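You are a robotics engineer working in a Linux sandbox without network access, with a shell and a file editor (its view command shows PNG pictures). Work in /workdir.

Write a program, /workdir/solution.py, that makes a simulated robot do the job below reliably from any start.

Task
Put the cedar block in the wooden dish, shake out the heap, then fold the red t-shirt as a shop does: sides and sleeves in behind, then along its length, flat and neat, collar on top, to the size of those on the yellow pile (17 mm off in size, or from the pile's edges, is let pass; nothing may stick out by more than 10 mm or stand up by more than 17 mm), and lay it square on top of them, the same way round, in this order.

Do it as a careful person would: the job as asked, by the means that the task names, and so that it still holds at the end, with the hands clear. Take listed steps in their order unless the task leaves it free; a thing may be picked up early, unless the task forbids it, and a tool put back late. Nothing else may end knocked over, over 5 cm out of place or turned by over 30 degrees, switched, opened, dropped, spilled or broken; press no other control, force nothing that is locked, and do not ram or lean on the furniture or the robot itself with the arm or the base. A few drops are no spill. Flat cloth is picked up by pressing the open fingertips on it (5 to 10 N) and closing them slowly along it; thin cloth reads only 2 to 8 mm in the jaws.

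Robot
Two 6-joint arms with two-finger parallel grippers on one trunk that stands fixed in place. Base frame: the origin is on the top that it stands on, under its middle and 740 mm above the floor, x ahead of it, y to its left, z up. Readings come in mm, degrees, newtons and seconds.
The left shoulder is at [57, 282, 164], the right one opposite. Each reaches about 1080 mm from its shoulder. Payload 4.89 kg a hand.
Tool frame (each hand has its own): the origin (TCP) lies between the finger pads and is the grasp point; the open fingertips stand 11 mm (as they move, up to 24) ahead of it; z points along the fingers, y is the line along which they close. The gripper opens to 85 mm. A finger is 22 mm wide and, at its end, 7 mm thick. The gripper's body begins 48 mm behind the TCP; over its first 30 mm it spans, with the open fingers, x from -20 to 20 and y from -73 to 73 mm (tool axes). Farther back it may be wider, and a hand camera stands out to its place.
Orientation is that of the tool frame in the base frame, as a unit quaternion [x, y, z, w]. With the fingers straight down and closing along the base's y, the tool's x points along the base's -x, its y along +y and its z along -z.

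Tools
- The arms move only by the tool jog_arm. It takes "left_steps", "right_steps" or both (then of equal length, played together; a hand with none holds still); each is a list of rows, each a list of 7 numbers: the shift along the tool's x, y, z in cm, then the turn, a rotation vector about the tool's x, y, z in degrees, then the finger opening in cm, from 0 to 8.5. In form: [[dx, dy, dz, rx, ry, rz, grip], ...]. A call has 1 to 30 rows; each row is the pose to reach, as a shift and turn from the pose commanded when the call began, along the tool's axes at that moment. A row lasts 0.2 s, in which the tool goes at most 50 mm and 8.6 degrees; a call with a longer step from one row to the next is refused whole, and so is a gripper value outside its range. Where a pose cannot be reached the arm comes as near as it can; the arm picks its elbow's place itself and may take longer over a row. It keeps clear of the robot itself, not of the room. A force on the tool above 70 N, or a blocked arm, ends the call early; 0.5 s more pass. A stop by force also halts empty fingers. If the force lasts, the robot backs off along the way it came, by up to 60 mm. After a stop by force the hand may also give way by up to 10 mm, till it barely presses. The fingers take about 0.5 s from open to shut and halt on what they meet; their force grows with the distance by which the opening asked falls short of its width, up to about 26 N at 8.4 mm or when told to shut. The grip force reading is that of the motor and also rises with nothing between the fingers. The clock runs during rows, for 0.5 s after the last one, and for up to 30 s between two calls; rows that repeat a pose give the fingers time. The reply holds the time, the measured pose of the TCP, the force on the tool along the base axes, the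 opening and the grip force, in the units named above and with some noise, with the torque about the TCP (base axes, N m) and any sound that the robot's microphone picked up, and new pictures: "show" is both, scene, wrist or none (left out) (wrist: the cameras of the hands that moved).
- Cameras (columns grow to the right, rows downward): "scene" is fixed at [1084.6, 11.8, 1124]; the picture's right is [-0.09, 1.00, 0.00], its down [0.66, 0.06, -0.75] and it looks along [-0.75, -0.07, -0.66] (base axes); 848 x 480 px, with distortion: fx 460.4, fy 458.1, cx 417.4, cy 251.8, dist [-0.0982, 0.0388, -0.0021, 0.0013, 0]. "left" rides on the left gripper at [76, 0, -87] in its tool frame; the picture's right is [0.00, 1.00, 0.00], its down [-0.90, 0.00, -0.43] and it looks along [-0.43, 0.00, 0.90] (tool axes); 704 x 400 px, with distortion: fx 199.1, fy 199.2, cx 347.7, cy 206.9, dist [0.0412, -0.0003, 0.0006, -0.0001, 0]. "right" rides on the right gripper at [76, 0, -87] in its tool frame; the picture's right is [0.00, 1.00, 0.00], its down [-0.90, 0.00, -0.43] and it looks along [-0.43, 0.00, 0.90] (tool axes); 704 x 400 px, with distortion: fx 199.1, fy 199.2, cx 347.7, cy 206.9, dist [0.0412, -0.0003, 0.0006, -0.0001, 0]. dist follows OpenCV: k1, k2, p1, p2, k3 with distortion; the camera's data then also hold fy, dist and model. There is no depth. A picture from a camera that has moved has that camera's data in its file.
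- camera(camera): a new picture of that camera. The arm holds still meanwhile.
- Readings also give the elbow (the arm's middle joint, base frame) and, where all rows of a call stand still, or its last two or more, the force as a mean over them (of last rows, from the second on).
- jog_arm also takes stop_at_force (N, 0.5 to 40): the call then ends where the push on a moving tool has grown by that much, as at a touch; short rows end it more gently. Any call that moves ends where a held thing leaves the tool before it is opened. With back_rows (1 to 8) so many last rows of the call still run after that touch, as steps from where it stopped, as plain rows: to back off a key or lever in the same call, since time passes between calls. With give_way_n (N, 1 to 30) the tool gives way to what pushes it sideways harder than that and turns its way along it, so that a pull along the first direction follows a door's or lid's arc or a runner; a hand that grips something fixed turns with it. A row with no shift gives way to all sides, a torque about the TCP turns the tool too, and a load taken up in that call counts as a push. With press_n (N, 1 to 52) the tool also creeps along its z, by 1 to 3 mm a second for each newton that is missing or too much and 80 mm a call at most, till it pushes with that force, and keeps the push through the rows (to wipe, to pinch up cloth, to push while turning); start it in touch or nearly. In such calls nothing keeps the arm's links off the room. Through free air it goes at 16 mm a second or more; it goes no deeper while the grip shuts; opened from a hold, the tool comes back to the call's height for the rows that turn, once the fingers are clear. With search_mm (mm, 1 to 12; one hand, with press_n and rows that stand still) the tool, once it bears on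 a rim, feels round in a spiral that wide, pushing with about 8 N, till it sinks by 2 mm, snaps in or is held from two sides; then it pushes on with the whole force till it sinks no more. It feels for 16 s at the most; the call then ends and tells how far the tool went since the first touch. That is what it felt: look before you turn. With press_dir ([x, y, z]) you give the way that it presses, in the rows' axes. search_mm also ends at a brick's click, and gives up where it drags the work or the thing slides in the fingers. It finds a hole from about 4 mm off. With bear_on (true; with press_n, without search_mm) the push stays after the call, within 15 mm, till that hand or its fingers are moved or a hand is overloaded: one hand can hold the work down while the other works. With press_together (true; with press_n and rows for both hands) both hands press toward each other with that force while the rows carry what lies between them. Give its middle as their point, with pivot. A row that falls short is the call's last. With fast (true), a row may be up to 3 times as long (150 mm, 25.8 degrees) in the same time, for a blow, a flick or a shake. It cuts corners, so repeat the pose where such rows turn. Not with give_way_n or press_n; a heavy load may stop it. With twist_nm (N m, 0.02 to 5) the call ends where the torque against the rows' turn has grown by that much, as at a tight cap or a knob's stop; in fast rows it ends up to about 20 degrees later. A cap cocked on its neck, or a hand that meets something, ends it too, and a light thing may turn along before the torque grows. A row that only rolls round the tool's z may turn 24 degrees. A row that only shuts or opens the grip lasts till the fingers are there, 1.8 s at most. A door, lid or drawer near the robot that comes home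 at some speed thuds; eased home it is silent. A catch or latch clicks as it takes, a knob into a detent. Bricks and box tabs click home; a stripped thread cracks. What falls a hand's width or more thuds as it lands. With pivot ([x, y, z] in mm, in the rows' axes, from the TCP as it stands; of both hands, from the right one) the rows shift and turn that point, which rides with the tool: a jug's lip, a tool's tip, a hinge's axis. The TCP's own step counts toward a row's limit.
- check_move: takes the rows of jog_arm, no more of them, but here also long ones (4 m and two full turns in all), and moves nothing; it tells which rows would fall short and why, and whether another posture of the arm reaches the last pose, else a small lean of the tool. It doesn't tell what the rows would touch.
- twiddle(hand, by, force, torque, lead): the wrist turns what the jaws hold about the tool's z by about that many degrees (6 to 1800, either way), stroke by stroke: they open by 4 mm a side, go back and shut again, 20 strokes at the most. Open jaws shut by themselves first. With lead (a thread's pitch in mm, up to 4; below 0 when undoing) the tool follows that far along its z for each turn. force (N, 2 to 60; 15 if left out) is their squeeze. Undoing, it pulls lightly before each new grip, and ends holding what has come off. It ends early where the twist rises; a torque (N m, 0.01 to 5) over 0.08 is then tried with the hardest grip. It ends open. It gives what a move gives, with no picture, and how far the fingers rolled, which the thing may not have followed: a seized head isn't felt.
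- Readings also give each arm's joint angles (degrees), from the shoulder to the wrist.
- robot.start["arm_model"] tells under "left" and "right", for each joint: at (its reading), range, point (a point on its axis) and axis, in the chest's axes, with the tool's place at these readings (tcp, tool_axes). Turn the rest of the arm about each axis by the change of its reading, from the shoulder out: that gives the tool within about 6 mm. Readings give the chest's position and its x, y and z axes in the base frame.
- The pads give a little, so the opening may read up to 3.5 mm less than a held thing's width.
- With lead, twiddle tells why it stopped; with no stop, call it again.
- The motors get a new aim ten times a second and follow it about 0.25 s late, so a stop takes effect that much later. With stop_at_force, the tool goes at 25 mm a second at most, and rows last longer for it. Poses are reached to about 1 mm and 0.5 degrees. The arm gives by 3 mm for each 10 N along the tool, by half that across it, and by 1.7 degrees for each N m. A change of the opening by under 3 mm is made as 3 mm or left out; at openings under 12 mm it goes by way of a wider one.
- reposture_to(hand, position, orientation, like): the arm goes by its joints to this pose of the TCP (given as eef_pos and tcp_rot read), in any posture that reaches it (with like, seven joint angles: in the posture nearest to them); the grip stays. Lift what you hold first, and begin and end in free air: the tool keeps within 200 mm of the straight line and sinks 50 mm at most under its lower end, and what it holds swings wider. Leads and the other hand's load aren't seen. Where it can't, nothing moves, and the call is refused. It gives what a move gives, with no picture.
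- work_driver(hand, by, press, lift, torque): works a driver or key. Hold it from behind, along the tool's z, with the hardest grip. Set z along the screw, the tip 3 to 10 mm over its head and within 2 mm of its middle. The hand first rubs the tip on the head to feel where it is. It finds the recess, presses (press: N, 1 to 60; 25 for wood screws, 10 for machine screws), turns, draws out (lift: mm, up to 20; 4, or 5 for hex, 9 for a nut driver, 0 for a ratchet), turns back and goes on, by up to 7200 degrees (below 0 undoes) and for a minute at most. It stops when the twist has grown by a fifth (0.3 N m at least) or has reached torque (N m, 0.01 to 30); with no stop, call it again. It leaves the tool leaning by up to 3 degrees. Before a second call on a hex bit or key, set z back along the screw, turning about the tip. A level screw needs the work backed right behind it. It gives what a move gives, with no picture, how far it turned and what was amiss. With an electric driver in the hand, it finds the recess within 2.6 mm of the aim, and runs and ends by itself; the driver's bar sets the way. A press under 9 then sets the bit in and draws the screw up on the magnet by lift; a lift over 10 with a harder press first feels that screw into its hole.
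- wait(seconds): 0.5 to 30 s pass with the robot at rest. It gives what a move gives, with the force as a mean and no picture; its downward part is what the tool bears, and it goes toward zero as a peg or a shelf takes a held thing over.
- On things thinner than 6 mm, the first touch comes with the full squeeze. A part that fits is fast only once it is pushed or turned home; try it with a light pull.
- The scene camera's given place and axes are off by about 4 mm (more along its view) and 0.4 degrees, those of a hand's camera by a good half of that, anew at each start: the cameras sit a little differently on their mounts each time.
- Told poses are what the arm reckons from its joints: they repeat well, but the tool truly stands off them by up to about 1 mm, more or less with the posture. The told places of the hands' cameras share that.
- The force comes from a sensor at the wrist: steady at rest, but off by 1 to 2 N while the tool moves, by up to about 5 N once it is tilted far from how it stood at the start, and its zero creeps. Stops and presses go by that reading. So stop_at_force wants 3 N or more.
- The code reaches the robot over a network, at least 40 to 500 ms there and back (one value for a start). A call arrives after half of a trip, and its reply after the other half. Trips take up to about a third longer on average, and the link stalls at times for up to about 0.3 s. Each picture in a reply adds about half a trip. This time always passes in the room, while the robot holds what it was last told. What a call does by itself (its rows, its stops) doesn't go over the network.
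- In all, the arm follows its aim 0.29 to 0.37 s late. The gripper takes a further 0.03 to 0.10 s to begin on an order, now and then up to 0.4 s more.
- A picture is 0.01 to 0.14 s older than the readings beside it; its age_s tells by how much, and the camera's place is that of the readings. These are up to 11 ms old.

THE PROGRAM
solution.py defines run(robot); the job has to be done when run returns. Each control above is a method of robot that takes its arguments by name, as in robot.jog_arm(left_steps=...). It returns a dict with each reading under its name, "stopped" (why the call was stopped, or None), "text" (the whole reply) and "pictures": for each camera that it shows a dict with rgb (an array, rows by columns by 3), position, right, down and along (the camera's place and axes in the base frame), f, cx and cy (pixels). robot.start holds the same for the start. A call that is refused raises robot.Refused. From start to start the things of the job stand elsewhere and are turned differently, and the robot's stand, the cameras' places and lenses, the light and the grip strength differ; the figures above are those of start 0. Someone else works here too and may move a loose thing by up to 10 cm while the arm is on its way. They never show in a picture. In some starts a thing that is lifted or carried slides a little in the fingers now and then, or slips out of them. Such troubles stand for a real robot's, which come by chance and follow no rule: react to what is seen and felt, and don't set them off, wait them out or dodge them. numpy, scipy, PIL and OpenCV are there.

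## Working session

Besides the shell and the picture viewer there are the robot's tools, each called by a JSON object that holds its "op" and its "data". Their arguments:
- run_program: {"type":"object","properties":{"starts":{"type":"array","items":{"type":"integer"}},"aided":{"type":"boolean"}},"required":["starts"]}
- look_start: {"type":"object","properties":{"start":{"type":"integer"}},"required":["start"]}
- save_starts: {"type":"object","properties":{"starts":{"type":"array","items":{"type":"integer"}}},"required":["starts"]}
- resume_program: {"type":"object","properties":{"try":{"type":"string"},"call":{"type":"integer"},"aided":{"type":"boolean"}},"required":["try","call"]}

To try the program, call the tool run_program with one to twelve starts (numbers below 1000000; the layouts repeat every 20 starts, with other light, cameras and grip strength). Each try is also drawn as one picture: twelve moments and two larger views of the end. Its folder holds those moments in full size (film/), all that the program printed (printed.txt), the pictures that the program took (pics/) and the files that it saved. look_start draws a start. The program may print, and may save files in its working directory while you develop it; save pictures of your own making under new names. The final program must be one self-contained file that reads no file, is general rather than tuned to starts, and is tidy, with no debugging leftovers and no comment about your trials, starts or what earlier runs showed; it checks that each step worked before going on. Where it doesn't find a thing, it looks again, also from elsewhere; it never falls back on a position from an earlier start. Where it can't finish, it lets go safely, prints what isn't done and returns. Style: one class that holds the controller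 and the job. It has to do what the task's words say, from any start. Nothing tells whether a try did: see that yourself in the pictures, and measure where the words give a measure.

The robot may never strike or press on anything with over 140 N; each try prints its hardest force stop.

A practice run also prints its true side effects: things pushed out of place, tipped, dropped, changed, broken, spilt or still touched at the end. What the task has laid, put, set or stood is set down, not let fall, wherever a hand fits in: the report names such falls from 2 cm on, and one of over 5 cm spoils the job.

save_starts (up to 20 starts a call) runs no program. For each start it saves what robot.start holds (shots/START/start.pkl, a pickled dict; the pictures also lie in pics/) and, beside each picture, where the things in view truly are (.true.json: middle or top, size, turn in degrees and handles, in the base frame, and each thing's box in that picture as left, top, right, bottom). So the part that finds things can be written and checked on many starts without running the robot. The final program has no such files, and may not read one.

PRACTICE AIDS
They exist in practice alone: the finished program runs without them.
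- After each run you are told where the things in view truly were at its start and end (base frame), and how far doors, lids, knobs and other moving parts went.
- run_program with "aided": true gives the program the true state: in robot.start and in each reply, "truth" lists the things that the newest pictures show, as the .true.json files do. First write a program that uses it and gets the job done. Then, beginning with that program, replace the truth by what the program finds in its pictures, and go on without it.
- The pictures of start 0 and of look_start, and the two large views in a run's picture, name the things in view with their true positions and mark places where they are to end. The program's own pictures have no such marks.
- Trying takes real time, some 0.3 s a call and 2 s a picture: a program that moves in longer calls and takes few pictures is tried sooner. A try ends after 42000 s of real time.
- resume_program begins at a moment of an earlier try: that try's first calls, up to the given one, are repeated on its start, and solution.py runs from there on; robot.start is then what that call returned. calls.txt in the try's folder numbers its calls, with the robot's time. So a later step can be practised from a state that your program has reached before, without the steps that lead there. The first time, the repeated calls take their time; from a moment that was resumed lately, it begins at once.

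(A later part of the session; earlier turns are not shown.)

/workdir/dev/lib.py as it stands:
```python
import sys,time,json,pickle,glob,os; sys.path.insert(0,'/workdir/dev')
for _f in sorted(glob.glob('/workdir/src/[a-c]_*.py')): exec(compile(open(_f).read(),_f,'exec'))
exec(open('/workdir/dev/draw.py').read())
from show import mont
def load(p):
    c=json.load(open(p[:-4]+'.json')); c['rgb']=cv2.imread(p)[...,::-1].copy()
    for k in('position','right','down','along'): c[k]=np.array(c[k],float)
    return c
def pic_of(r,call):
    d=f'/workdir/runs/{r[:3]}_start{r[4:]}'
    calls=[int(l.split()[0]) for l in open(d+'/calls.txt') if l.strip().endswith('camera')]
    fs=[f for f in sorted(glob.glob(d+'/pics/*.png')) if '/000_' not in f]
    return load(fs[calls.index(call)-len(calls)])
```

```bash
cd /workdir && cat src/a_head.py src/b_see.py src/z_run.py
```

```text
"""Put the block in the dish, shake out the red t-shirt, fold it and lay it on the yellow pile.

Lengths are in mm and angles in degrees, in the base frame. A hand's pose is seven numbers:
the place of the fingertips (x, y) and the height of their lowest corner, the yaw of the tool (the
fingers close at right angles to it), the lean of the wrist (along x and y) and the finger opening.
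"""
from contextlib import suppress
from types import SimpleNamespace

import cv2
import numpy as np
from scipy import ndimage
from scipy.spatial.transform import Rotation

HANDS = ("left", "right")


def vec(*numbers):
    return np.array(numbers, float)


def heading(angle):
    angle = np.radians(angle)
    return np.stack([np.cos(angle), np.sin(angle)], -1)


def bearing(direction):
    return np.degrees(np.arctan2(direction[..., 1], direction[..., 0]))


def wrap(angle):
    return (angle + 180) % 360 - 180


def length(vector):
    return np.linalg.norm(vector, axis=-1)


def unit(vector):
    return vector / np.maximum(length(vector), 1e-9)[..., None]


def leftward(direction):
    return np.stack([-direction[..., 1], direction[..., 0]], -1)


def pose(place, height, yaw, opening=0.0, lean=(0.0, 0.0)):
    return vec(place[0], place[1], height, yaw, lean[0], lean[1], opening)


def changed(old, rise=0.0, shift=(0.0, 0.0), opening=None):
    return pose(old[:2] + shift, old[2] + rise, old[3], old[6] if opening is None else opening, old[4:6])


def along(corners, step):
    """Points spread evenly along a chain of corners."""
    points = []
    for a, b in zip(corners, corners[1:]):
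        count = max(1, round(length(b - a) / step))
        points += [a + (b - a) * (k + 0.5) / count for k in range(count)]
    return np.array(points)


# ---------------------------------------------------------------------------- the arms

SHOULDER = vec(60, -420, 164)
JOINT_RANGE = np.array([[-170, 170], [-95, 112], [2, 158], [-66, 273], [15, 165], [-175, 175]])
# Each link is a row of balls between two points of the arm:
# the points, the stretch between them that it covers, the radii at its ends, the count.
LINKS = {"foot": ((0, 1), (0, 1), (72, 72), 2), "shoulder": ((1, 2), (0, 1.07), (82, 93), 3),
         "upper arm": ((2, 3), (0.2, 0.53), (54, 64), 3), "elbow cap": ((2, 3), (0.69, 0.89), (74, 107), 3),
         "elbow": ((4, 3), (0, 0.6), (70, 70), 2), "forearm": ((4, 5), (0.15, 0.9), (52, 56), 7),
         "wrist": ((5, 6), (0, 0.8), (62, 75), 3), "knuckle": ((6, 7), (0.45, 0.96), (40, 51), 2),
         "hand": ((7, 8), (0.2, 1.3), (42, 38), 6), "camera": ((9, 9), (0, 0), (25, 25), 1),
         "fingers": ((10, 11), (0, 1), (22, 22), 2)}
BALL_MIX = np.array([np.eye(12)[a] * (1 - f) + np.eye(12)[b] * f
                     for (a, b), stretch, _, count in LINKS.values() for f in np.linspace(*stretch, count)])
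BALL_RADIUS = np.concatenate([np.linspace(*radii, count) for _, _, radii, count in LINKS.values()])
BALL_LINK = np.repeat(np.arange(len(LINKS)), [link[3] for link in LINKS.values()])
LEANS = np.array([(x, y) for x in range(-56, 57, 8) for y in range(-56, 57, 8) if np.hypot(x, y) <= 57], float)
ARM_GAP, HOVER = 10, 22
HALF_WAY_DOWN = vec(0, 0, HOVER / 2, 0, 0, 0, 0)


def fingertips(axes, opening):
    """From the TCP to the middle of the fingertips, at the height of their lowest corner."""
    reach = 24 - 57 * (1 - np.sqrt(1 - ((opening / 2 - 5) / 57) ** 2))
    drop = 9 * abs(axes[..., 2:, 0]) + (opening / 2 + 5) * abs(axes[..., 2:, 1])
    return axes[..., 2] * reach - drop * vec(0, 0, 1)


def tilting(lean):
    lean = np.radians(lean)
    return Rotation.from_rotvec(np.stack([-lean[..., 1], lean[..., 0], 0 * lean[..., 0]], -1)).as_matrix()


def tool_frames(poses):
    """TCP places and tool axes (as columns) of a list of poses."""
    upright = np.zeros((len(poses), 3, 3))
    upright[:, :2, 0] = -heading(poses[:, 3])
    upright[:, :2, 1] = heading(poses[:, 3] + 90)
    upright[:, 2, 2] = -1
    axes = tilting(poses[:, 4:6]) @ upright
    return poses[:, :3] - fingertips(axes, poses[:, 6:]), axes


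def arm_shape(hand, poses):
    """Balls that cover the arm in its elbow-up posture, and the room left to its joints' ends."""
    def dot(a, b):
        return (a * b).sum(1)

    tcp, axes = tool_frames(poses)
    side = -1 if hand == "left" else 1
    mirror, up = vec(1, side, 1), vec(0, 0, 1)
    tool_x, tool_z = axes[..., 0] * mirror, axes[..., 2] * mirror
    wrist = tcp * mirror - 242 * tool_z
    radius = np.maximum(length((wrist - SHOULDER)[:, :2]), 1)
    pan = np.radians(bearing(wrist - SHOULDER)) - np.arcsin(np.minimum(134 / radius, 1))
    out = np.stack([np.cos(pan), np.sin(pan), 0 * pan], 1)
    inward = np.cross(up, out)
    knuckle = unit(np.cross(tool_z, inward))
    reach, rise = dot(wrist - 100 * knuckle - SHOULDER, out), (wrist - 100 * knuckle - SHOULDER)[:, 2]
    cosine = (reach ** 2 + rise ** 2 - 425 ** 2 - 392 ** 2) / (2 * 425 * 392)
    bend = np.arccos(np.clip(cosine, -1, 1))
    lift = np.arctan2(reach, rise) - np.arctan2(392 * np.sin(bend), 425 + 392 * np.cos(bend))
    joints = np.degrees(np.stack([
        pan, lift, bend, lift + bend + np.arctan2(knuckle[:, 2], dot(knuckle, out)),
        np.arccos(np.clip(dot(tool_z, inward), -1, 1)),
        np.arctan2(dot(np.cross(tool_x, knuckle), tool_z), -dot(tool_x, knuckle))], 1))
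    joints[:, 5] += 360 * np.round((joints[:, 0] - side * poses[:, 3] - joints[:, 5]) / 360)
    room = 5 * np.minimum(joints - JOINT_RANGE[:, 0], JOINT_RANGE[:, 1] - joints).min(1)
    room = np.minimum.reduce([room, radius - 160, (0.96 - cosine) * 300])
    shoulder = SHOULDER + 0 * out
    elbow = shoulder + 425 * (np.sin(lift)[:, None] * out + np.cos(lift)[:, None] * up)
    chain = [shoulder - 100 * up, shoulder, shoulder + 138 * inward, elbow + 138 * inward, elbow,
             shoulder + reach[:, None] * out + rise[:, None] * up, wrist - 100 * knuckle, wrist]
    on_tool = [(0, 0, -70), (76, 0, -87), (0, 42, -45), (0, -42, -45)]
    points = [p * mirror for p in chain] + [tcp + axes @ vec(*p) for p in on_tool]
    return (BALL_MIX @ np.stack(points, 1)).astype(np.float32), room


def ball_gap(balls, others, mine=slice(None), theirs=slice(None)):
    a, b = balls[..., mine, :], others[..., theirs, :]
    squares = (a * a).sum(-1)[..., None] + (b * b).sum(-1)[..., None, :] - 2 * a @ np.swapaxes(b, -1, -2)
    gaps = np.sqrt(np.maximum(squares, 0)) - (BALL_RADIUS[mine][:, None] + BALL_RADIUS[theirs]).astype(np.float32)
    return gaps.min((-1, -2))


def arm_room(hand, poses, table_edge):
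    """The arm's balls and their least distance from its own body, the mast, the top and the room.

    The bench stands between a wall on the left and a pillar on the right.
    """
    balls, room = arm_shape(hand, poses)
    x, y, z = np.moveaxis(balls, -1, 0)
    behind = min(table_edge - 625, 0)
    wall = np.hypot(np.maximum(x - behind + 65, 0), np.maximum(477 - y, 0))
    pillar = np.hypot(np.maximum(x - behind - 70, 0), np.maximum(y + 532, 0))
    mast = np.minimum(np.hypot(x - 25 + 0.236 * z, y) - 28, length(balls - vec(0, 0, 50)) - 60)
    moving = BALL_LINK >= 2
    gaps = [(np.minimum.reduce([wall, pillar, mast]) - BALL_RADIUS)[:, moving].min(1),
            (z - BALL_RADIUS)[:, moving & (BALL_LINK <= 7)].min(1) - 35,
            ball_gap(balls, balls, BALL_LINK >= 7, BALL_LINK <= 3), room]
    return balls, np.minimum.reduce(gaps)


def best_leans(hand, path, fixed, others, table_edge):
    """Lean the wrist along a path of poses, as little as keeps the arm clear of everything."""
    options = np.repeat(path[:, None], len(LEANS), 1)
    astray = length(LEANS - path[:, None, 4:6])
    options[..., 4:6] = LEANS
    balls, room = arm_room(hand, options.reshape(-1, 7), table_edge)
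    balls = balls.reshape(len(path), len(LEANS), -1, 3)
    room = np.minimum(room.reshape(len(path), -1), ball_gap(balls, others[:, None]) - ARM_GAP)
    cost = astray ** 2 / 10 + np.maximum(16 - room, 0) ** 2 * 4
    cost[fixed] = 1e4 * astray[fixed] ** 2
    change = length(LEANS[:, None] - LEANS)
    change = change ** 2 * np.where(change < 12, 0.3, 30)
    total, came_from = cost[0], []
    for row in cost[1:]:
        came_from.append((total + change).argmin(1))
        total = row + (total + change).min(1)
    picks = [total.argmin()]
    for previous in came_from[::-1]:
        picks.append(previous[picks[-1]])
    leaned = path.copy()
    leaned[~fixed, 4:6] = ndimage.gaussian_filter1d(LEANS[picks[::-1]], 0.7, axis=0, mode="nearest")[~fixed]
    return leaned


def pair_room(paths, table_edge):
    """The least clearance of the two arms, pose by pose."""
    (left, left_room), (right, right_room) = (arm_room(hand, paths[hand], table_edge) for hand in HANDS)
    return np.minimum.reduce([left_room, right_room, ball_gap(left, right) - ARM_GAP])


def line_of(pair):
    """Bearing from the right hand's place to the left hand's; 90 is the natural one."""
    return wrap(bearing(pair[..., 0, :2] - pair[..., 1, :2]) - 90) + 90


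def stance_options(places, height, yaws, pitches, opening):
    """For each place, the poses with any of its yaws and any lean about the fingers' line."""
    options = np.zeros((len(places), yaws.shape[1], len(pitches), 7))
    options[..., :2] = places[:, None, None]
    options[..., 2] = height
    options[..., 3] = yaws[..., None]
    options[..., 4:6] = heading(yaws)[:, :, None] * pitches[:, None]
    options[..., 6] = opening
    return options.reshape(len(places), -1, 7)


def cramp(room):
    return np.maximum(22 - room, 0) ** 2 / 8 + 1000 * (room < 4)


def best_stances(pairs, height, table_edge, twists, pitches, opening=32, lean=(0, 0), drift=None):
    """For pairs of places: both hands' poses, closing across the line between them, and their cost.

    With a drift, the poses also have to leave room for shifting by that much.
    """
    options = []
    for index, hand in enumerate(HANDS):
        yaws = line_of(pairs)[:, None] + vec(*twists) - 180 * (hand == "left")
        options.append(stance_options(pairs[:, index], height, yaws, vec(*pitches), opening))
        options[-1][..., 4:6] += lean
    liking = (np.minimum(abs(vec(*twists)), 30)[:, None] / 10 + vec(*pitches) ** 2 / 40).ravel()
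    total = 0
    for shift in [HALF_WAY_DOWN] if drift is None else [HALF_WAY_DOWN, pose(drift, 0, 0)]:
        balls, costs = [], []
        for hand, poses in zip(HANDS, options):
            shape, room = arm_room(hand, poses.reshape(-1, 7) + shift, table_edge)
            balls.append(shape.reshape(len(pairs), -1, len(BALL_RADIUS), 3))
            costs.append(cramp(room).reshape(len(pairs), -1) + liking)
        between = cramp(ball_gap(balls[0][:, :, None], balls[1][:, None]) - ARM_GAP)
        total = np.maximum(total, costs[0][:, :, None] + costs[1][:, None] + between)
    rows = np.arange(len(pairs))
    left, right = np.unravel_index(total.reshape(len(pairs), -1).argmin(1), total.shape[1:])
    return np.stack([options[0][rows, left], options[1][rows, right]], 1), total[rows, left, right]


def spread(corners, counts):
    """Poses between corners, so many for each leg, with the first corner in front."""
    legs = [np.linspace(a, b, count + 1)[1:] for a, b, count in zip(corners, corners[1:], counts)]
    return np.vstack([corners[:1]] + legs)


def rows_needed(path, step, turn):
    tcp, axes = tool_frames(path)
    turns = Rotation.from_matrix(np.swapaxes(axes[:-1], 1, 2) @ axes[1:]).magnitude()
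    need = np.maximum.reduce([length(np.diff(tcp, axis=0)) / step, np.degrees(turns) / turn,
                              abs(np.diff(path[:, 3])) / turn])
    return np.maximum(np.ceil(need - 1e-6), 1).astype(int)

# ---------------------------------------------------------------------------- the pictures

CELL = 2.0
CORNER = vec(-200, -780)
GRID = np.stack(np.meshgrid(np.arange(CORNER[0], 780, CELL), np.arange(CORNER[1], 560, CELL), indexing="ij"), -1)


def project(picture, places, height):
    """A picture's log colours at a grid of places on a level plane, and how far down in it they lie."""
    rays = np.dstack([places, np.full(places.shape[:2], float(height))]) - picture["position"]
    depth = np.maximum(rays @ picture["along"], 1e-3)
    x, y = rays @ picture["right"] / depth, rays @ picture["down"] / depth
    k1, k2, p1, p2, k3 = picture["dist"]
    r2 = np.minimum(x * x + y * y, 6)
    gain = 1 + k1 * r2 + k2 * r2 ** 2 + k3 * r2 ** 3
    column = picture["cx"] + picture["f"] * (x * gain + 2 * p1 * x * y + p2 * (r2 + 2 * x * x))
    row = picture["cy"] + picture["fy"] * (y * gain + p1 * (r2 + 2 * y * y) + 2 * p2 * x * y)
    rgb = np.asarray(picture["rgb"])
    seen = (r2 < 6) & (column > 2) & (column < rgb.shape[1] - 3) & (row > 3) & (row < 0.75 * rgb.shape[0])
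    column, row = (np.where(seen, a, -9).astype(np.float32) for a in (column, row))
    return np.log(cv2.remap(rgb, column, row, cv2.INTER_LINEAR).astype(np.float32) + 6), row / rgb.shape[0]


def plan_view(picture, height):
    """A picture as seen from straight above on a level plane.

    Gives redness, yellowness and brightness, each relative to the bare top, and where it saw.
    """
    logs, row = project(picture, GRID, height)
    colour = np.dstack([logs[..., 0] - logs[..., 1], logs[..., 1] - logs[..., 2], logs.mean(-1)])
    wood = colour[(row > 0) & (GRID[..., 0] < 650) & (abs(GRID[..., 1] + 100) < 550)]
    wood = wood[wood[:, 2] > np.percentile(wood[:, 2], 90) - 0.45]
    colour -= np.median(wood, 0)
    fingers = (row > 0.54) & (colour[..., 2] < -1.0) & (colour[..., 0] < 0.1)
    return colour, (row > 0) & ~fingers


def cells(points):
    return (np.asarray(points, float) - CORNER) / CELL


def sample(field, points):
    return ndimage.map_coordinates(field.astype(np.float32, copy=False), np.moveaxis(cells(points), -1, 0),
                                   order=1, mode="nearest")


def painted(outline):
    image = np.zeros(GRID.shape[:2], np.uint8)
    cv2.fillPoly(image, [np.round(cells(outline)[:, ::-1] * 8).astype(np.int32)], 1, shift=3)
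    return image > 0


def depth_in(mask):
    """Distance from the mask's border: positive inside, negative outside."""
    inside, outside = (cv2.distanceTransform(m.astype(np.uint8), cv2.DIST_L2, 5) for m in (mask, ~mask))
    return np.where(mask, inside - 0.5, 0.5 - np.minimum(outside, 999)) * CELL


def patches(mask, least_area):
    """The connected parts of a mask with their holes filled, largest first."""
    mask = cv2.morphologyEx(mask.astype(np.uint8), cv2.MORPH_OPEN, np.ones((3, 3), np.uint8))
    count, labels, stats, _ = cv2.connectedComponentsWithStats(mask, connectivity=4)
    order = sorted(range(1, count), key=lambda k: -stats[k, cv2.CC_STAT_AREA])
    return [painted(border(labels == k)) for k in order if stats[k, cv2.CC_STAT_AREA] * CELL ** 2 >= least_area]


def border(mask):
    """The mask's outline, running anticlockwise."""
    contours = cv2.findContours(mask.astype(np.uint8), cv2.RETR_EXTERNAL, cv2.CHAIN_APPROX_NONE)[0]
    points = CORNER + max(contours, key=len)[:, 0, ::-1] * CELL
    return points if cv2.contourArea(points.astype(np.float32), True) > 0 else points[::-1]


def tips(mask):
    """The places where the mask's outline turns outward sharply."""
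    outline = ndimage.gaussian_filter1d(border(mask), 2, axis=0, mode="wrap")
    turn = wrap(bearing(np.roll(outline, -13, 0) - outline) - bearing(outline - np.roll(outline, 13, 0)))
    return outline[(turn > 30) & (turn == ndimage.maximum_filter1d(turn, 25, mode="wrap"))]


def inside(depth, place, margin):
    """The point nearest to a place that lies so far inside the mask."""
    points = GRID[depth >= min(margin, depth.max())]
    return points[length(points - place).argmin()]


def is_red(colour):
    return (colour[..., 0] > 0.30) & (colour[..., 1] < 0.05 + 0.25 * colour[..., 0])


def yellowness(colour):
    return colour @ vec(-2, 1, 0.15)


def rectangle(mask):
    """The box round a mask: its middle, the bearing of its long side and its size."""
    middle, (a, b), angle = cv2.minAreaRect(border(mask).astype(np.float32))
    return SimpleNamespace(middle=vec(*middle), angle=angle if a > b else angle + 90, mask=mask,
                           size=vec(max(a, b), min(a, b)) + CELL)


def frame(middle, angle):
    return SimpleNamespace(middle=middle, angle=angle)


def in_box(box, points):
    """Points as seen from a box or frame: along its length and to its left."""
    return (points - box.middle) @ heading(vec(box.angle, box.angle + 90)).T


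def from_box(box, points):
    return box.middle + np.asarray(points, float) @ heading(vec(box.angle, box.angle + 90))


def within(box, points):
    """How far points lie inside a box's sides."""
    return (box.size / 2 - abs(in_box(box, points))).min(-1)


def best_box(likeness, levels, seen, size, slack):
    """A well-filled box of about the given size, wholly in view, at the first level of likeness that gives one."""
    for level in levels:
        boxes = [rectangle(patch) for patch in patches((likeness > level) & seen, 0.4 * size.prod())]
        boxes = [box for box in boxes if (abs(box.size - size) < slack).all() and in_view(box.mask, seen)
                 and box.mask.sum() * CELL ** 2 > 0.75 * box.size.prod()]
        if boxes:
            return min(boxes, key=lambda box: length(box.size - size))
    return None


def in_view(mask, seen):
    return (ndimage.binary_dilation(mask, iterations=3) & ~mask & ~seen).sum() < 40


def front_edge(first, second):
    """The top ends where two views from different places no longer agree on its plane."""
    band = (GRID[0, :, 1] > -400) & (GRID[0, :, 1] < -20)
    grains, both = [], True
    for picture in (first, second):
        colour, seen = plan_view(picture, 0)
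        grain = ndimage.gaussian_filter(colour[..., 2], (1, 3)) - ndimage.gaussian_filter(colour[..., 2], (4, 12))
        grains.append(grain[:, band])
        both = both & ndimage.binary_erosion(seen, iterations=6)[:, band]
    a, b = (g * both - (g * both).mean(1, keepdims=True) for g in grains)
    agreement = 2 * (a * b).sum(1) / ((a * a + b * b).sum(1) + 1e-9)
    usable = (GRID[:, 0, 0] > 330) & (both.mean(1) > 0.4)
    return GRID[np.argmax(np.cumsum((agreement - 0.6) * usable)), 0, 0]


def relief(pictures, box, floor):
    """Heights over the inner part of a box: those at which the cloth's grain agrees in all pictures."""
    places = from_box(box, np.stack(np.meshgrid(*(np.arange(-half, half, 1.5) for half in box.size / 2)), -1))
    heights, agreement = floor + np.arange(0, 70, 2), []
    for height in heights:
        images = np.array([project(picture, places, height)[0].mean(-1) for picture in pictures])
        grains = ndimage.gaussian_filter(images, (0, 0.7, 0.7)) - ndimage.gaussian_filter(images, (0, 3, 3))
        grains /= np.sqrt(ndimage.gaussian_filter(grains ** 2, (0, 3, 3))) + 1e-3
        agreement.append(ndimage.gaussian_filter(grains.mean(0) ** 2, 6))
    return ndimage.median_filter(heights[np.argmax(agreement, 0)], 7)[within(box, places) > 22]


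# ---------------------------------------------------------------------------- the shirt's pattern

# Half of the flat shirt, as (up from the hem, out from the middle).
HEM, ARMPIT, CUFF_LOW, CUFF_TIP, SHOULDER_SEAM = vec(0, 148), vec(256, 148), vec(248, 184), vec(318, 241), vec(390, 136)
NECKLINE = np.array([(405, 94), (416, 64), (434, 51), (425, 0)], float)
MOTIF = vec(290, 0)
FLIP = vec(1, -1)


def both_halves(points):
    return np.vstack([points, points[::-1] * FLIP])


SHIRT = both_halves(np.vstack([HEM, ARMPIT, CUFF_LOW, CUFF_TIP, SHOULDER_SEAM, NECKLINE]))
TRUNK = both_halves(np.vstack([HEM, ARMPIT, SHOULDER_SEAM, NECKLINE]))
TOP_EDGE = both_halves(along(np.vstack([SHOULDER_SEAM, NECKLINE]), 10))
HEM_EDGE = both_halves(along(np.vstack([vec(0, 0), HEM, vec(235, 148)]), 10))
TRUNK_EDGE = np.vstack([TOP_EDGE, HEM_EDGE])
COLLAR_TIPS = both_halves(NECKLINE[2:3])
# Where it is held by its top, its hem or its flank, as the left and the right hand lay it down.
BY_TOP = np.array([(384, -118), (384, 118)], float)
BY_HEM = np.array([(14, 134), (14, -134)], float)
BY_FLANK = np.array([(335, 190), (14, 134)], float)
# The line of the first fold, and the outline that it leaves.
BY_SIDE = np.array([(383, 96), (16, 96)], float)
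ONE_SIDE_IN = np.vstack([vec(0, 96), vec(404, 96), SHIRT[7:]])
# Cloth that was hung by one point, as (out from that point, across).
ROPE = both_halves(np.array([(-20, 40), (200, 120), (440, 60)], float))


def warp_terms(points):
    u, v = (points[..., 0] - 215) / 200, points[..., 1] / 200
    return np.stack([u, v, u * v, u * u, v * v], -1)


def placed(fit, points):
    """Where points of the pattern lie, for a fit (x, y, heading in radians, ten terms of warp)."""
    points = np.asarray(points, float)
    local = points - vec(215, 0) + warp_terms(points) @ fit[3:].reshape(2, 5).T
    up = heading(np.degrees(fit[2]))
    return fit[:2] + local[..., :1] * up + local[..., 1:] * leftward(up)


def fit_edge(depth, edge, fit, give=1.0):
    """Slide, turn and slightly warp a part of the pattern's outline onto the border of a mask."""
    terms, fit = warp_terms(edge), fit.copy()
    for reach, stiffness in ((30, 120), (20, 40), (20, 20), (12, 8), (12, 4), (8, 2.4), (8, 1.6), (6, 1.2), (6, 1.2)):
        points = placed(fit, edge)
        miss = sample(depth, points)
        normal = np.stack([sample(depth, points + d) - sample(depth, points - d) for d in 3 * np.eye(2)], -1) / 6
        up = heading(np.degrees(fit[2]))
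        jacobian = np.column_stack([normal, (normal * leftward(points - fit[:2])).sum(1) / 200,
                                    terms * (normal @ up)[:, None], terms * (normal @ leftward(up))[:, None]])
        weight = 1 / (1 + (miss / reach) ** 2)
        hold = np.r_[np.full(3, 0.01), np.full(10, stiffness / give)]
        step = np.linalg.solve(jacobian.T @ (jacobian * weight[:, None]) + np.diag(hold),
                               -jacobian.T @ (weight * miss) - hold * np.r_[0, 0, 0, fit[3:]])
        step[2] /= 200
        fit += step
    return fit


def match(depth, points, slack=8):
    return np.exp(-(sample(depth, points) / slack) ** 2).mean(-1)


def rigid(place, angle):
    return np.r_[place, np.radians(angle), np.zeros(10)]


def seeds(depth, outline, edge, anchor, count=5):
    """Unwarped fits that put one point of the pattern on the outline and best match an edge."""
    angles = np.arange(0, 360, 6)
    up = heading(angles)[:, None]
    points = np.vstack([edge[::2], vec(215, 0)]) - anchor
    points = outline[:, None, None] + points[:, :1] * up + points[:, 1:] * leftward(up)
    score = match(depth, points[:, :, :-1], 14) * (sample(depth, points[:, :, -1]) > -40)
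    score *= score == ndimage.maximum_filter(score, 7, mode="wrap")
    best = zip(*np.unravel_index(np.argsort(-score, None)[:count], score.shape))
    return [rigid(points[i, k, -1], angles[k]) for i, k in best]


def read_shirt(colour, mask):
    """Fit the pattern to the cloth, and tell how well its top and its hem match and which face is up."""
    depth, outline = depth_in(mask), border(mask)[::5]
    starts = [fit for edge, anchor in ((HEM_EDGE, vec(0, 0)), (TRUNK_EDGE, vec(0, 0)), (TRUNK_EDGE, NECKLINE[-1]))
              for fit in seeds(depth, outline, edge, anchor)]
    motif = (colour[..., 1] - colour[..., 0] > 0.1) & (depth > 6)
    readings = []
    for start in starts:
        fit = fit_edge(depth, TRUNK_EDGE, start)
        whole = painted(placed(fit, along(np.vstack([SHIRT, SHIRT[0]]), 25)))
        shirt = SimpleNamespace(mask=mask, depth=depth, fit=fit, face_up=motif.sum() * CELL ** 2 > 500,
                                top=match(depth, placed(fit, TOP_EDGE)), hem=match(depth, placed(fit, HEM_EDGE)),
                                overlap=(whole & mask).sum() / (whole | mask).sum(), warp=length(fit[3:]))
        collar_out = length(placed(fit, COLLAR_TIPS) - placed(fit, COLLAR_TIPS * (0, 1))).min() > 415
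        shirt.flat = collar_out and shirt.top > 0.6 and shirt.hem > 0.88 and shirt.overlap > 0.88 and shirt.warp < 26
        astray = length(GRID[motif].mean(0) - placed(fit, MOTIF)) if shirt.face_up else 0
        shirt.score = shirt.top / 2 + shirt.hem + shirt.overlap - shirt.warp / 200 - min(max(astray - 30, 0) / 150, 0.5)
        readings.append(shirt)
    return max(readings, key=lambda shirt: shirt.score)


def span(work, axis, at):
    """The two ends of the folded cloth along one axis of its frame, at a place on the other."""
    points = in_box(work, work.outline)
    apart = abs(points[:, 1 - axis] - at)
    crossing = points[apart < apart.min() + 3, axis]
    return vec(crossing.min() - 1, crossing.max() + 1)


def read_folds(cloth, angle):
    """Measure cloth that is being folded, in a frame along its first fold, and tell its stage.

    The angle is a rough bearing of that fold, from the hem toward the collar.
    """
    work = frame(cloth.middle, angle)
    work.outline = border(cloth.mask)
    for _ in range(4):
        ahead = in_box(work, work.outline)[:, 0]
        stations = np.linspace(ahead.min() + 35, ahead.max() - 35, 24)
        right, left = np.array([span(work, 1, station) for station in stations]).T
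        widths = left - right
        straight = left if widths.max() > 230 else (left + right) / 2
        work.angle += np.degrees(np.arctan2(np.median(straight[12:] - straight[:12]), stations[12] - stations[0]))
    work.size = vec(np.ptp(ahead) + CELL, np.median(widths))
    work.middle = from_box(work, ((ahead.min() + ahead.max()) / 2, np.median(left) - work.size[1] / 2))
    narrow = 140 < widths.min() and 165 < widths[10:-2].min() and widths.max() < 209
    if np.ptp(left) > 24:
        work.stage = None
    elif 206 < work.size[0] < 252:
        work.stage = "packet" if narrow and cloth.face_up else None
    elif 410 < work.size[0] < 458 and not cloth.face_up:
        sleeve_out = 212 < widths[:11].min() and widths[:11].max() < 269 and 316 < widths.max() < 353
        work.stage = "strip" if narrow else "one side in" if sleeve_out else None
    else:
        work.stage = None
    return work


def run(robot):
    ShirtFolder(robot).run()
```

{"op": "run_program", "data": {"starts": [284,285,286,287,288,289,290,291,292,293]}}

```text
start 284: the program ran to its end; ended at 421 s after 134 calls; force stops 0; side effects: none; picture: runs/068_start284/film.png
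truly, at the start (base frame, mm): cedar block middle [439.0, 212.0, 51.0], turned 103.0 degrees; wooden dish top [491.0, -527.0, 5.0], turned 108.0 degrees; red t-shirt middle [109.0, 134.0, 31.0], its own corners (two of the hem, then the upper outer ends) [[172.0, 157.0, 2.0], [118.0, 135.0, 1.0], [46.0, 217.0, 1.0], [183.0, 80.0, 1.0]], the middle of its top edge [10.0, 112.0, 2.0], 21% lying open; folded child t-shirt middle [421.0, 212.0, 31.0], turned 89.0 degrees; folded child t-shirt middle [424.0, 215.0, 10.0], turned 87.0 degrees; wooden dish middle [491.0, -527.0, 12.0], turned 108.0 degrees
truly, at the end (base frame, mm): cedar block middle [486.0, -533.0, 14.0], turned -163.0 degrees; wooden dish top [491.0, -527.0, 5.0], turned 108.0 degrees; red t-shirt middle [429.0, 207.0, 53.0], its own corners (two of the hem, then the upper outer ends) [[338.0, 180.0, 51.0], [337.0, 250.0, 49.0], [392.0, 160.0, 65.0], [419.0, 138.0, 51.0]], the middle of its top edge [322.0, 210.0, 43.0], 27% lying open; folded child t-shirt middle [422.0, 212.0, 31.0], turned 89.0 degrees; folded child t-shirt middle [424.0, 215.0, 10.0], turned 87.0 degrees; wooden dish middle [491.0, -527.0, 12.0], turned 108.0 degrees
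setback: the cloth is not in the left hand
done

start 285: the program ran to its end; ended at 2534 s after 684 calls; force stops 0; side effects: none; picture: runs/068_start285/film.png
truly, at the start (base frame, mm): cedar block middle [493.0, 233.0, 51.0], turned 107.0 degrees; wooden dish top [550.0, -510.0, 5.0], turned 118.0 degrees; red t-shirt middle [165.0, 203.0, 31.0], its own corners (two of the hem, then the upper outer ends) [[232.0, 208.0, 2.0], [174.0, 201.0, 2.0], [127.0, 299.0, 1.0], [222.0, 130.0, 1.0]], the middle of its top edge [64.0, 208.0, 2.0], 20% lying open; folded child t-shirt middle [475.0, 232.0, 31.0], turned 93.0 degrees; folded child t-shirt middle [478.0, 235.0, 10.0], turned 91.0 degrees
truly, at the end (base frame, mm): cedar block middle [551.0, -513.0, 14.0], turned -152.0 degrees; wooden dish top [550.0, -510.0, 5.0], turned 118.0 degrees; red t-shirt middle [484.0, 232.0, 52.0], its own corners (two of the hem, then the upper outer ends) [[398.0, 202.0, 51.0], [414.0, 260.0, 48.0], [452.0, 182.0, 58.0], [440.0, 216.0, 49.0]], the middle of its top edge [370.0, 229.0, 43.0], 30% lying open; folded child t-shirt middle [476.0, 235.0, 31.0], turned 92.0 degrees; folded child t-shirt middle [478.0, 236.0, 10.0], turned 91.0 degrees; wooden dish middle [550.0, -510.0, 12.0], turned 118.0 degrees
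setback: the shirt does not lie flat
setback: a fold did not come out neatly
setback: the arms have no room for a move
setback: a fold did not come out neatly
setback: the shirt does not come to lie flat
done

start 286: the program ran to its end; ended at 1032 s after 300 calls; force stops 0; side effects: none; picture: runs/068_start286/film.png
truly, at the start (base frame, mm): cedar block middle [311.0, 221.0, 51.0], turned 138.0 degrees; wooden dish top [325.0, -501.0, 5.0], turned 101.0 degrees; red t-shirt middle [-25.0, 161.0, 31.0], its own corners (two of the hem, then the upper outer ends) [[41.0, 147.0, 2.0], [-17.0, 156.0, 2.0], [-37.0, 264.0, 1.0], [11.0, 75.0, 1.0]], the middle of its top edge [-121.0, 192.0, 2.0], 20% lying open
truly, at the end (base frame, mm): cedar block middle [332.0, -506.0, 14.0], turned 11.0 degrees; wooden dish top [326.0, -502.0, 5.0], turned 101.0 degrees; red t-shirt middle [308.0, 220.0, 52.0], its own corners (two of the hem, then the upper outer ends) [[255.0, 161.0, 51.0], [238.0, 200.0, 48.0], [290.0, 150.0, 55.0], [305.0, 173.0, 50.0]], the middle of its top edge [216.0, 147.0, 43.0], 30% lying open; wooden dish middle [326.0, -502.0, 12.0], turned 101.0 degrees; folded child t-shirt middle [297.0, 211.0, 31.0], turned 123.0 degrees; folded child t-shirt middle [297.0, 215.0, 10.0], turned 122.0 degrees
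setback: the cloth is not in the left hand
setback: a fold did not come out neatly
done

start 287: the program ran to its end; ended at 430 s after 137 calls; force stops 0; side effects: none; picture: runs/068_start287/film.png
truly, at the start (base frame, mm): cedar block middle [492.0, 178.0, 51.0], turned 104.0 degrees; wooden dish top [492.0, -519.0, 5.0], turned 109.0 degrees; red t-shirt middle [185.0, 87.0, 31.0], its own corners (two of the hem, then the upper outer ends) [[252.0, 96.0, 2.0], [195.0, 86.0, 1.0], [141.0, 181.0, 1.0], [247.0, 18.0, 1.0]], the middle of its top edge [84.0, 86.0, 2.0], 20% lying open; folded child t-shirt middle [474.0, 178.0, 31.0], turned 89.0 degrees; folded child t-shirt middle [476.0, 181.0, 10.0], turned 88.0 degrees; wooden dish middle [492.0, -519.0, 12.0], turned 109.0 degrees
truly, at the end (base frame, mm): cedar block middle [497.0, -521.0, 14.0], turned -160.0 degrees; wooden dish top [492.0, -519.0, 5.0], turned 109.0 degrees; red t-shirt middle [480.0, 175.0, 53.0], its own corners (two of the hem, then the upper outer ends) [[399.0, 138.0, 51.0], [394.0, 200.0, 49.0], [439.0, 118.0, 62.0], [460.0, 122.0, 50.0]], the middle of its top edge [369.0, 176.0, 43.0], 28% lying open; folded child t-shirt middle [475.0, 178.0, 31.0], turned 89.0 degrees; wooden dish middle [492.0, -519.0, 12.0], turned 109.0 degrees; folded child t-shirt middle [477.0, 181.0, 10.0], turned 88.0 degrees
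done

start 288: the program ran to its end; ended at 408 s after 137 calls; force stops 0; side effects: none; picture: runs/068_start288/film.png
truly, at the start (base frame, mm): cedar block middle [466.0, 214.0, 51.0], turned 74.0 degrees; wooden dish top [479.0, -528.0, 5.0], turned 89.0 degrees; red t-shirt middle [102.0, 175.0, 31.0], its own corners (two of the hem, then the upper outer ends) [[168.0, 162.0, 2.0], [110.0, 171.0, 2.0], [90.0, 277.0, 1.0], [139.0, 90.0, 1.0]], the middle of its top edge [5.0, 205.0, 2.0], 21% lying open; folded child t-shirt middle [450.0, 224.0, 31.0], turned 60.0 degrees; folded child t-shirt middle [454.0, 225.0, 10.0], turned 58.0 degrees
truly, at the end (base frame, mm): cedar block middle [487.0, -527.0, 14.0], turned 0.0 degrees; wooden dish top [480.0, -528.0, 5.0], turned 89.0 degrees; red t-shirt middle [460.0, 214.0, 53.0], its own corners (two of the hem, then the upper outer ends) [[379.0, 253.0, 51.0], [395.0, 274.0, 47.0], [391.0, 198.0, 61.0], [456.0, 180.0, 53.0]], the middle of its top edge [366.0, 274.0, 43.0], 28% lying open; folded child t-shirt middle [451.0, 223.0, 31.0], turned 60.0 degrees; folded child t-shirt middle [454.0, 225.0, 10.0], turned 58.0 degrees; wooden dish middle [480.0, -528.0, 12.0], turned 89.0 degrees
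done

start 289: the program ran to its end; ended at 306 s after 116 calls; force stops 0; side effects: none; picture: runs/068_start289/film.png
truly, at the start (base frame, mm): cedar block middle [458.0, 291.0, 51.0], turned 125.0 degrees; wooden dish top [445.0, -482.0, 5.0], turned 108.0 degrees; red t-shirt middle [153.0, 196.0, 30.0], its own corners (two of the hem, then the upper outer ends) [[217.0, 176.0, 2.0], [161.0, 191.0, 2.0], [152.0, 299.0, 1.0], [180.0, 107.0, 1.0]], the middle of its top edge [60.0, 237.0, 2.0], 21% lying open; folded child t-shirt middle [441.0, 285.0, 31.0], turned 111.0 degrees; folded child t-shirt middle [443.0, 289.0, 10.0], turned 110.0 degrees
truly, at the end (base frame, mm): cedar block middle [445.0, -485.0, 14.0], turned -162.0 degrees; wooden dish top [445.0, -482.0, 5.0], turned 108.0 degrees; red t-shirt middle [453.0, 288.0, 53.0], its own corners (two of the hem, then the upper outer ends) [[388.0, 238.0, 50.0], [366.0, 280.0, 50.0], [452.0, 251.0, 65.0], [443.0, 216.0, 51.0]], the middle of its top edge [338.0, 257.0, 43.0], 29% lying open; folded child t-shirt middle [442.0, 285.0, 31.0], turned 111.0 degrees; folded child t-shirt middle [443.0, 289.0, 10.0], turned 110.0 degrees; wooden dish middle [445.0, -482.0, 12.0], turned 108.0 degrees
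done

start 290: the program ran to its end; ended at 884 s after 272 calls; force stops 0; side effects: none; picture: runs/068_start290/film.png
truly, at the start (base frame, mm): cedar block middle [319.0, 327.0, 51.0], turned 126.0 degrees; wooden dish top [280.0, -494.0, 5.0], turned 74.0 degrees; red t-shirt middle [6.0, 150.0, 31.0], its own corners (two of the hem, then the upper outer ends) [[73.0, 158.0, 2.0], [15.0, 149.0, 1.0], [-37.0, 244.0, 1.0], [67.0, 80.0, 1.0]], the middle of its top edge [-95.0, 150.0, 2.0], 20% lying open; folded child t-shirt middle [302.0, 320.0, 31.0], turned 111.0 degrees; folded child t-shirt middle [304.0, 324.0, 10.0], turned 110.0 degrees
truly, at the end (base frame, mm): cedar block middle [285.0, -495.0, 14.0], turned 164.0 degrees; wooden dish top [280.0, -494.0, 5.0], turned 74.0 degrees; red t-shirt middle [320.0, 319.0, 52.0], its own corners (two of the hem, then the upper outer ends) [[263.0, 273.0, 52.0], [266.0, 314.0, 47.0], [291.0, 256.0, 61.0], [343.0, 240.0, 54.0]], the middle of its top edge [202.0, 283.0, 43.0], 30% lying open; folded child t-shirt middle [302.0, 320.0, 31.0], turned 111.0 degrees; folded child t-shirt middle [304.0, 324.0, 10.0], turned 110.0 degrees; wooden dish middle [280.0, -494.0, 12.0], turned 74.0 degrees
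setback: stopped in row 5 (right hand): the held thing left the tool; the commanded pose is now the measured one
done

start 291: the program ran to its end; ended at 1741 s after 471 calls; force stops 0; side effects: none; picture: runs/068_start291/film.png
truly, at the start (base frame, mm): cedar block middle [467.0, 256.0, 51.0], turned 107.0 degrees; wooden dish top [449.0, -543.0, 5.0], turned 105.0 degrees; red t-shirt middle [129.0, 144.0, 31.0], its own corners (two of the hem, then the upper outer ends) [[192.0, 169.0, 2.0], [138.0, 145.0, 2.0], [63.0, 223.0, 1.0], [206.0, 92.0, 1.0]], the middle of its top edge [32.0, 117.0, 2.0], 20% lying open; folded child t-shirt middle [449.0, 255.0, 31.0], turned 93.0 degrees; folded child t-shirt middle [451.0, 258.0, 10.0], turned 91.0 degrees
truly, at the end (base frame, mm): cedar block middle [453.0, -539.0, 14.0], turned -165.0 degrees; wooden dish top [449.0, -543.0, 5.0], turned 105.0 degrees; red t-shirt middle [464.0, 260.0, 52.0], its own corners (two of the hem, then the upper outer ends) [[374.0, 234.0, 51.0], [372.0, 299.0, 48.0], [435.0, 239.0, 50.0], [512.0, 244.0, 46.0]], the middle of its top edge [352.0, 254.0, 43.0], 29% lying open; folded child t-shirt middle [451.0, 256.0, 31.0], turned 93.0 degrees; folded child t-shirt middle [452.0, 259.0, 10.0], turned 91.0 degrees; wooden dish middle [449.0, -543.0, 12.0], turned 105.0 degrees
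setback: the shirt has lost its shape
setback: the arms have no room for a move
setback: the shirt does not come to lie flat
done

start 292: the program ran to its end; ended at 322 s after 109 calls; force stops 0; side effects: none; picture: runs/068_start292/film.png
truly, at the start (base frame, mm): cedar block middle [464.0, 239.0, 51.0], turned 110.0 degrees; wooden dish top [424.0, -504.0, 5.0], turned 82.0 degrees; red t-shirt middle [155.0, 211.0, 32.0], its own corners (two of the hem, then the upper outer ends) [[219.0, 190.0, 2.0], [163.0, 206.0, 2.0], [155.0, 314.0, 1.0], [181.0, 122.0, 1.0]], the middle of its top edge [63.0, 253.0, 2.0], 21% lying open; folded child t-shirt middle [446.0, 238.0, 31.0], turned 96.0 degrees; folded child t-shirt middle [448.0, 241.0, 10.0], turned 95.0 degrees; wooden dish middle [424.0, -504.0, 12.0], turned 82.0 degrees
truly, at the end (base frame, mm): cedar block middle [428.0, -508.0, 14.0], turned 172.0 degrees; wooden dish top [424.0, -504.0, 5.0], turned 82.0 degrees; red t-shirt middle [454.0, 234.0, 52.0], its own corners (two of the hem, then the upper outer ends) [[372.0, 181.0, 50.0], [370.0, 257.0, 51.0], [442.0, 203.0, 64.0], [437.0, 149.0, 50.0]], the middle of its top edge [338.0, 230.0, 43.0], 29% lying open; folded child t-shirt middle [446.0, 238.0, 31.0], turned 96.0 degrees; folded child t-shirt middle [448.0, 241.0, 10.0], turned 95.0 degrees; wooden dish middle [424.0, -504.0, 12.0], turned 82.0 degrees
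done

start 293: the program ran to its end; ended at 452 s after 150 calls; force stops 0; side effects: none; picture: runs/068_start293/film.png
truly, at the start (base frame, mm): cedar block middle [462.0, 146.0, 51.0], turned 87.0 degrees; wooden dish top [455.0, -487.0, 5.0], turned 126.0 degrees; red t-shirt middle [178.0, 212.0, 31.0], its own corners (two of the hem, then the upper outer ends) [[243.0, 229.0, 2.0], [187.0, 212.0, 2.0], [123.0, 300.0, 1.0], [247.0, 151.0, 1.0]], the middle of its top edge [78.0, 199.0, 2.0], 20% lying open; folded child t-shirt middle [445.0, 151.0, 31.0], turned 73.0 degrees; folded child t-shirt middle [449.0, 153.0, 10.0], turned 71.0 degrees; wooden dish middle [455.0, -487.0, 12.0], turned 126.0 degrees
truly, at the end (base frame, mm): cedar block middle [460.0, -487.0, 14.0], turned -143.0 degrees; wooden dish top [455.0, -487.0, 5.0], turned 126.0 degrees; red t-shirt middle [450.0, 138.0, 52.0], its own corners (two of the hem, then the upper outer ends) [[362.0, 143.0, 51.0], [385.0, 202.0, 47.0], [396.0, 97.0, 60.0], [425.0, 85.0, 51.0]], the middle of its top edge [339.0, 172.0, 43.0], 28% lying open; wooden dish middle [455.0, -487.0, 12.0], turned 126.0 degrees; folded child t-shirt middle [446.0, 151.0, 31.0], turned 73.0 degrees; folded child t-shirt middle [449.0, 153.0, 10.0], turned 71.0 degrees
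done
```

```bash
cd /workdir && cat dev/endchk.py && python3 dev/endchk.py runs/068_start*
```

```text
import sys
exec(open('/workdir/dev/lib.py').read())
ims=[]
for d in sys.argv[1:]:
    fs=sorted(glob.glob(d+'/pics/*_left.png'),key=lambda f:int(os.path.basename(f).split('_')[0]))
    S=ShirtFolder.__new__(ShirtFolder); S.edge=650
    pile=None
    for f in fs[::-1][5:]:
        try: pile=S.find_pile(load(f))
        except Exception as e: pile=None
        if pile is not None: break
    p=load(fs[-5]); rel=[load(f) for f in fs[-3:]]
    cloth=S.find_cloth(p,PILE_TOP+10); w=read_folds(cloth,pile.angle+180)
    pts=in_box(pile,w.outline); off=np.array([pts.max(0),-pts.min(0)])-PILE_SIZE/2
    h=relief(rel,w,PILE_TOP)
    t='%s size %.0fx%.0f off %s'%(d.split('start')[-1],*w.size,np.round(off.ravel()).astype(int))
    t2='out %.0f ang %.1f h med %.0f p98 %.0f max %.0f'%(-within(w,w.outline).min(),wrap(w.angle-pile.angle-180),np.median(h),np.percentile(h,98),h.max())
    print(t,t2,w.stage,'pile',np.round(pile.middle),round(pile.angle))
    m=pile.middle
    box=lambda b,s:from_box(b,np.array([(1,1),(1,-1),(-1,-1),(-1,1)])*s/2)
    ims.append(dev_draw(p,[box(pile,PILE_SIZE)],text=t+'\n'+t2,height=50,box=(m[0]-165,m[0]+165,m[1]-165,m[1]+165),s=.8))
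mont(ims,4,'/workdir/pics/o.png',1700)
284 size 230x188 off [ 0  0 -2 -1] out 1 ang 0.0 h med 62 p98 72 max 72 packet pile [421. 210.] 180
285 size 230x197 off [ 0  3 -1 12] out 4 ang -2.2 h med 66 p98 72 max 74 packet pile [476. 228.] 182
286 size 235x192 off [-3  0  7  6] out 3 ang -1.6 h med 58 p98 68 max 72 packet pile [297. 210.] 213
287 size 225x190 off [-1  5 -3  4] out 5 ang 1.4 h med 64 p98 74 max 110 packet pile [473. 175.] 180
288 size 226x187 off [-4  0 -1  4] out 2 ang -2.0 h med 60 p98 68 max 110 packet pile [454. 223.] 150
289 size 234x190 off [ 0 -2  5  6] out 2 ang -1.2 h med 62 p98 68 max 68 packet pile [440. 286.] 202
290 size 241x187 off [ 5  2  5 -1] out 0 ang -1.1 h med 60 p98 68 max 70 packet pile [303. 320.] 202
291 size 227x194 off [-2  0  1 13] out 5 ang -2.2 h med 62 p98 72 max 86 packet pile [452. 254.] 183
292 size 228x191 off [-3  3 -1  5] out 3 ang 0.3 h med 60 p98 68 max 94 packet pile [446. 235.] 186
293 size 230x190 off [ 0  6 -1 -3] out 1 ang -1.4 h med 62 p98 70 max 70 packet pile [444. 145.] 163
```

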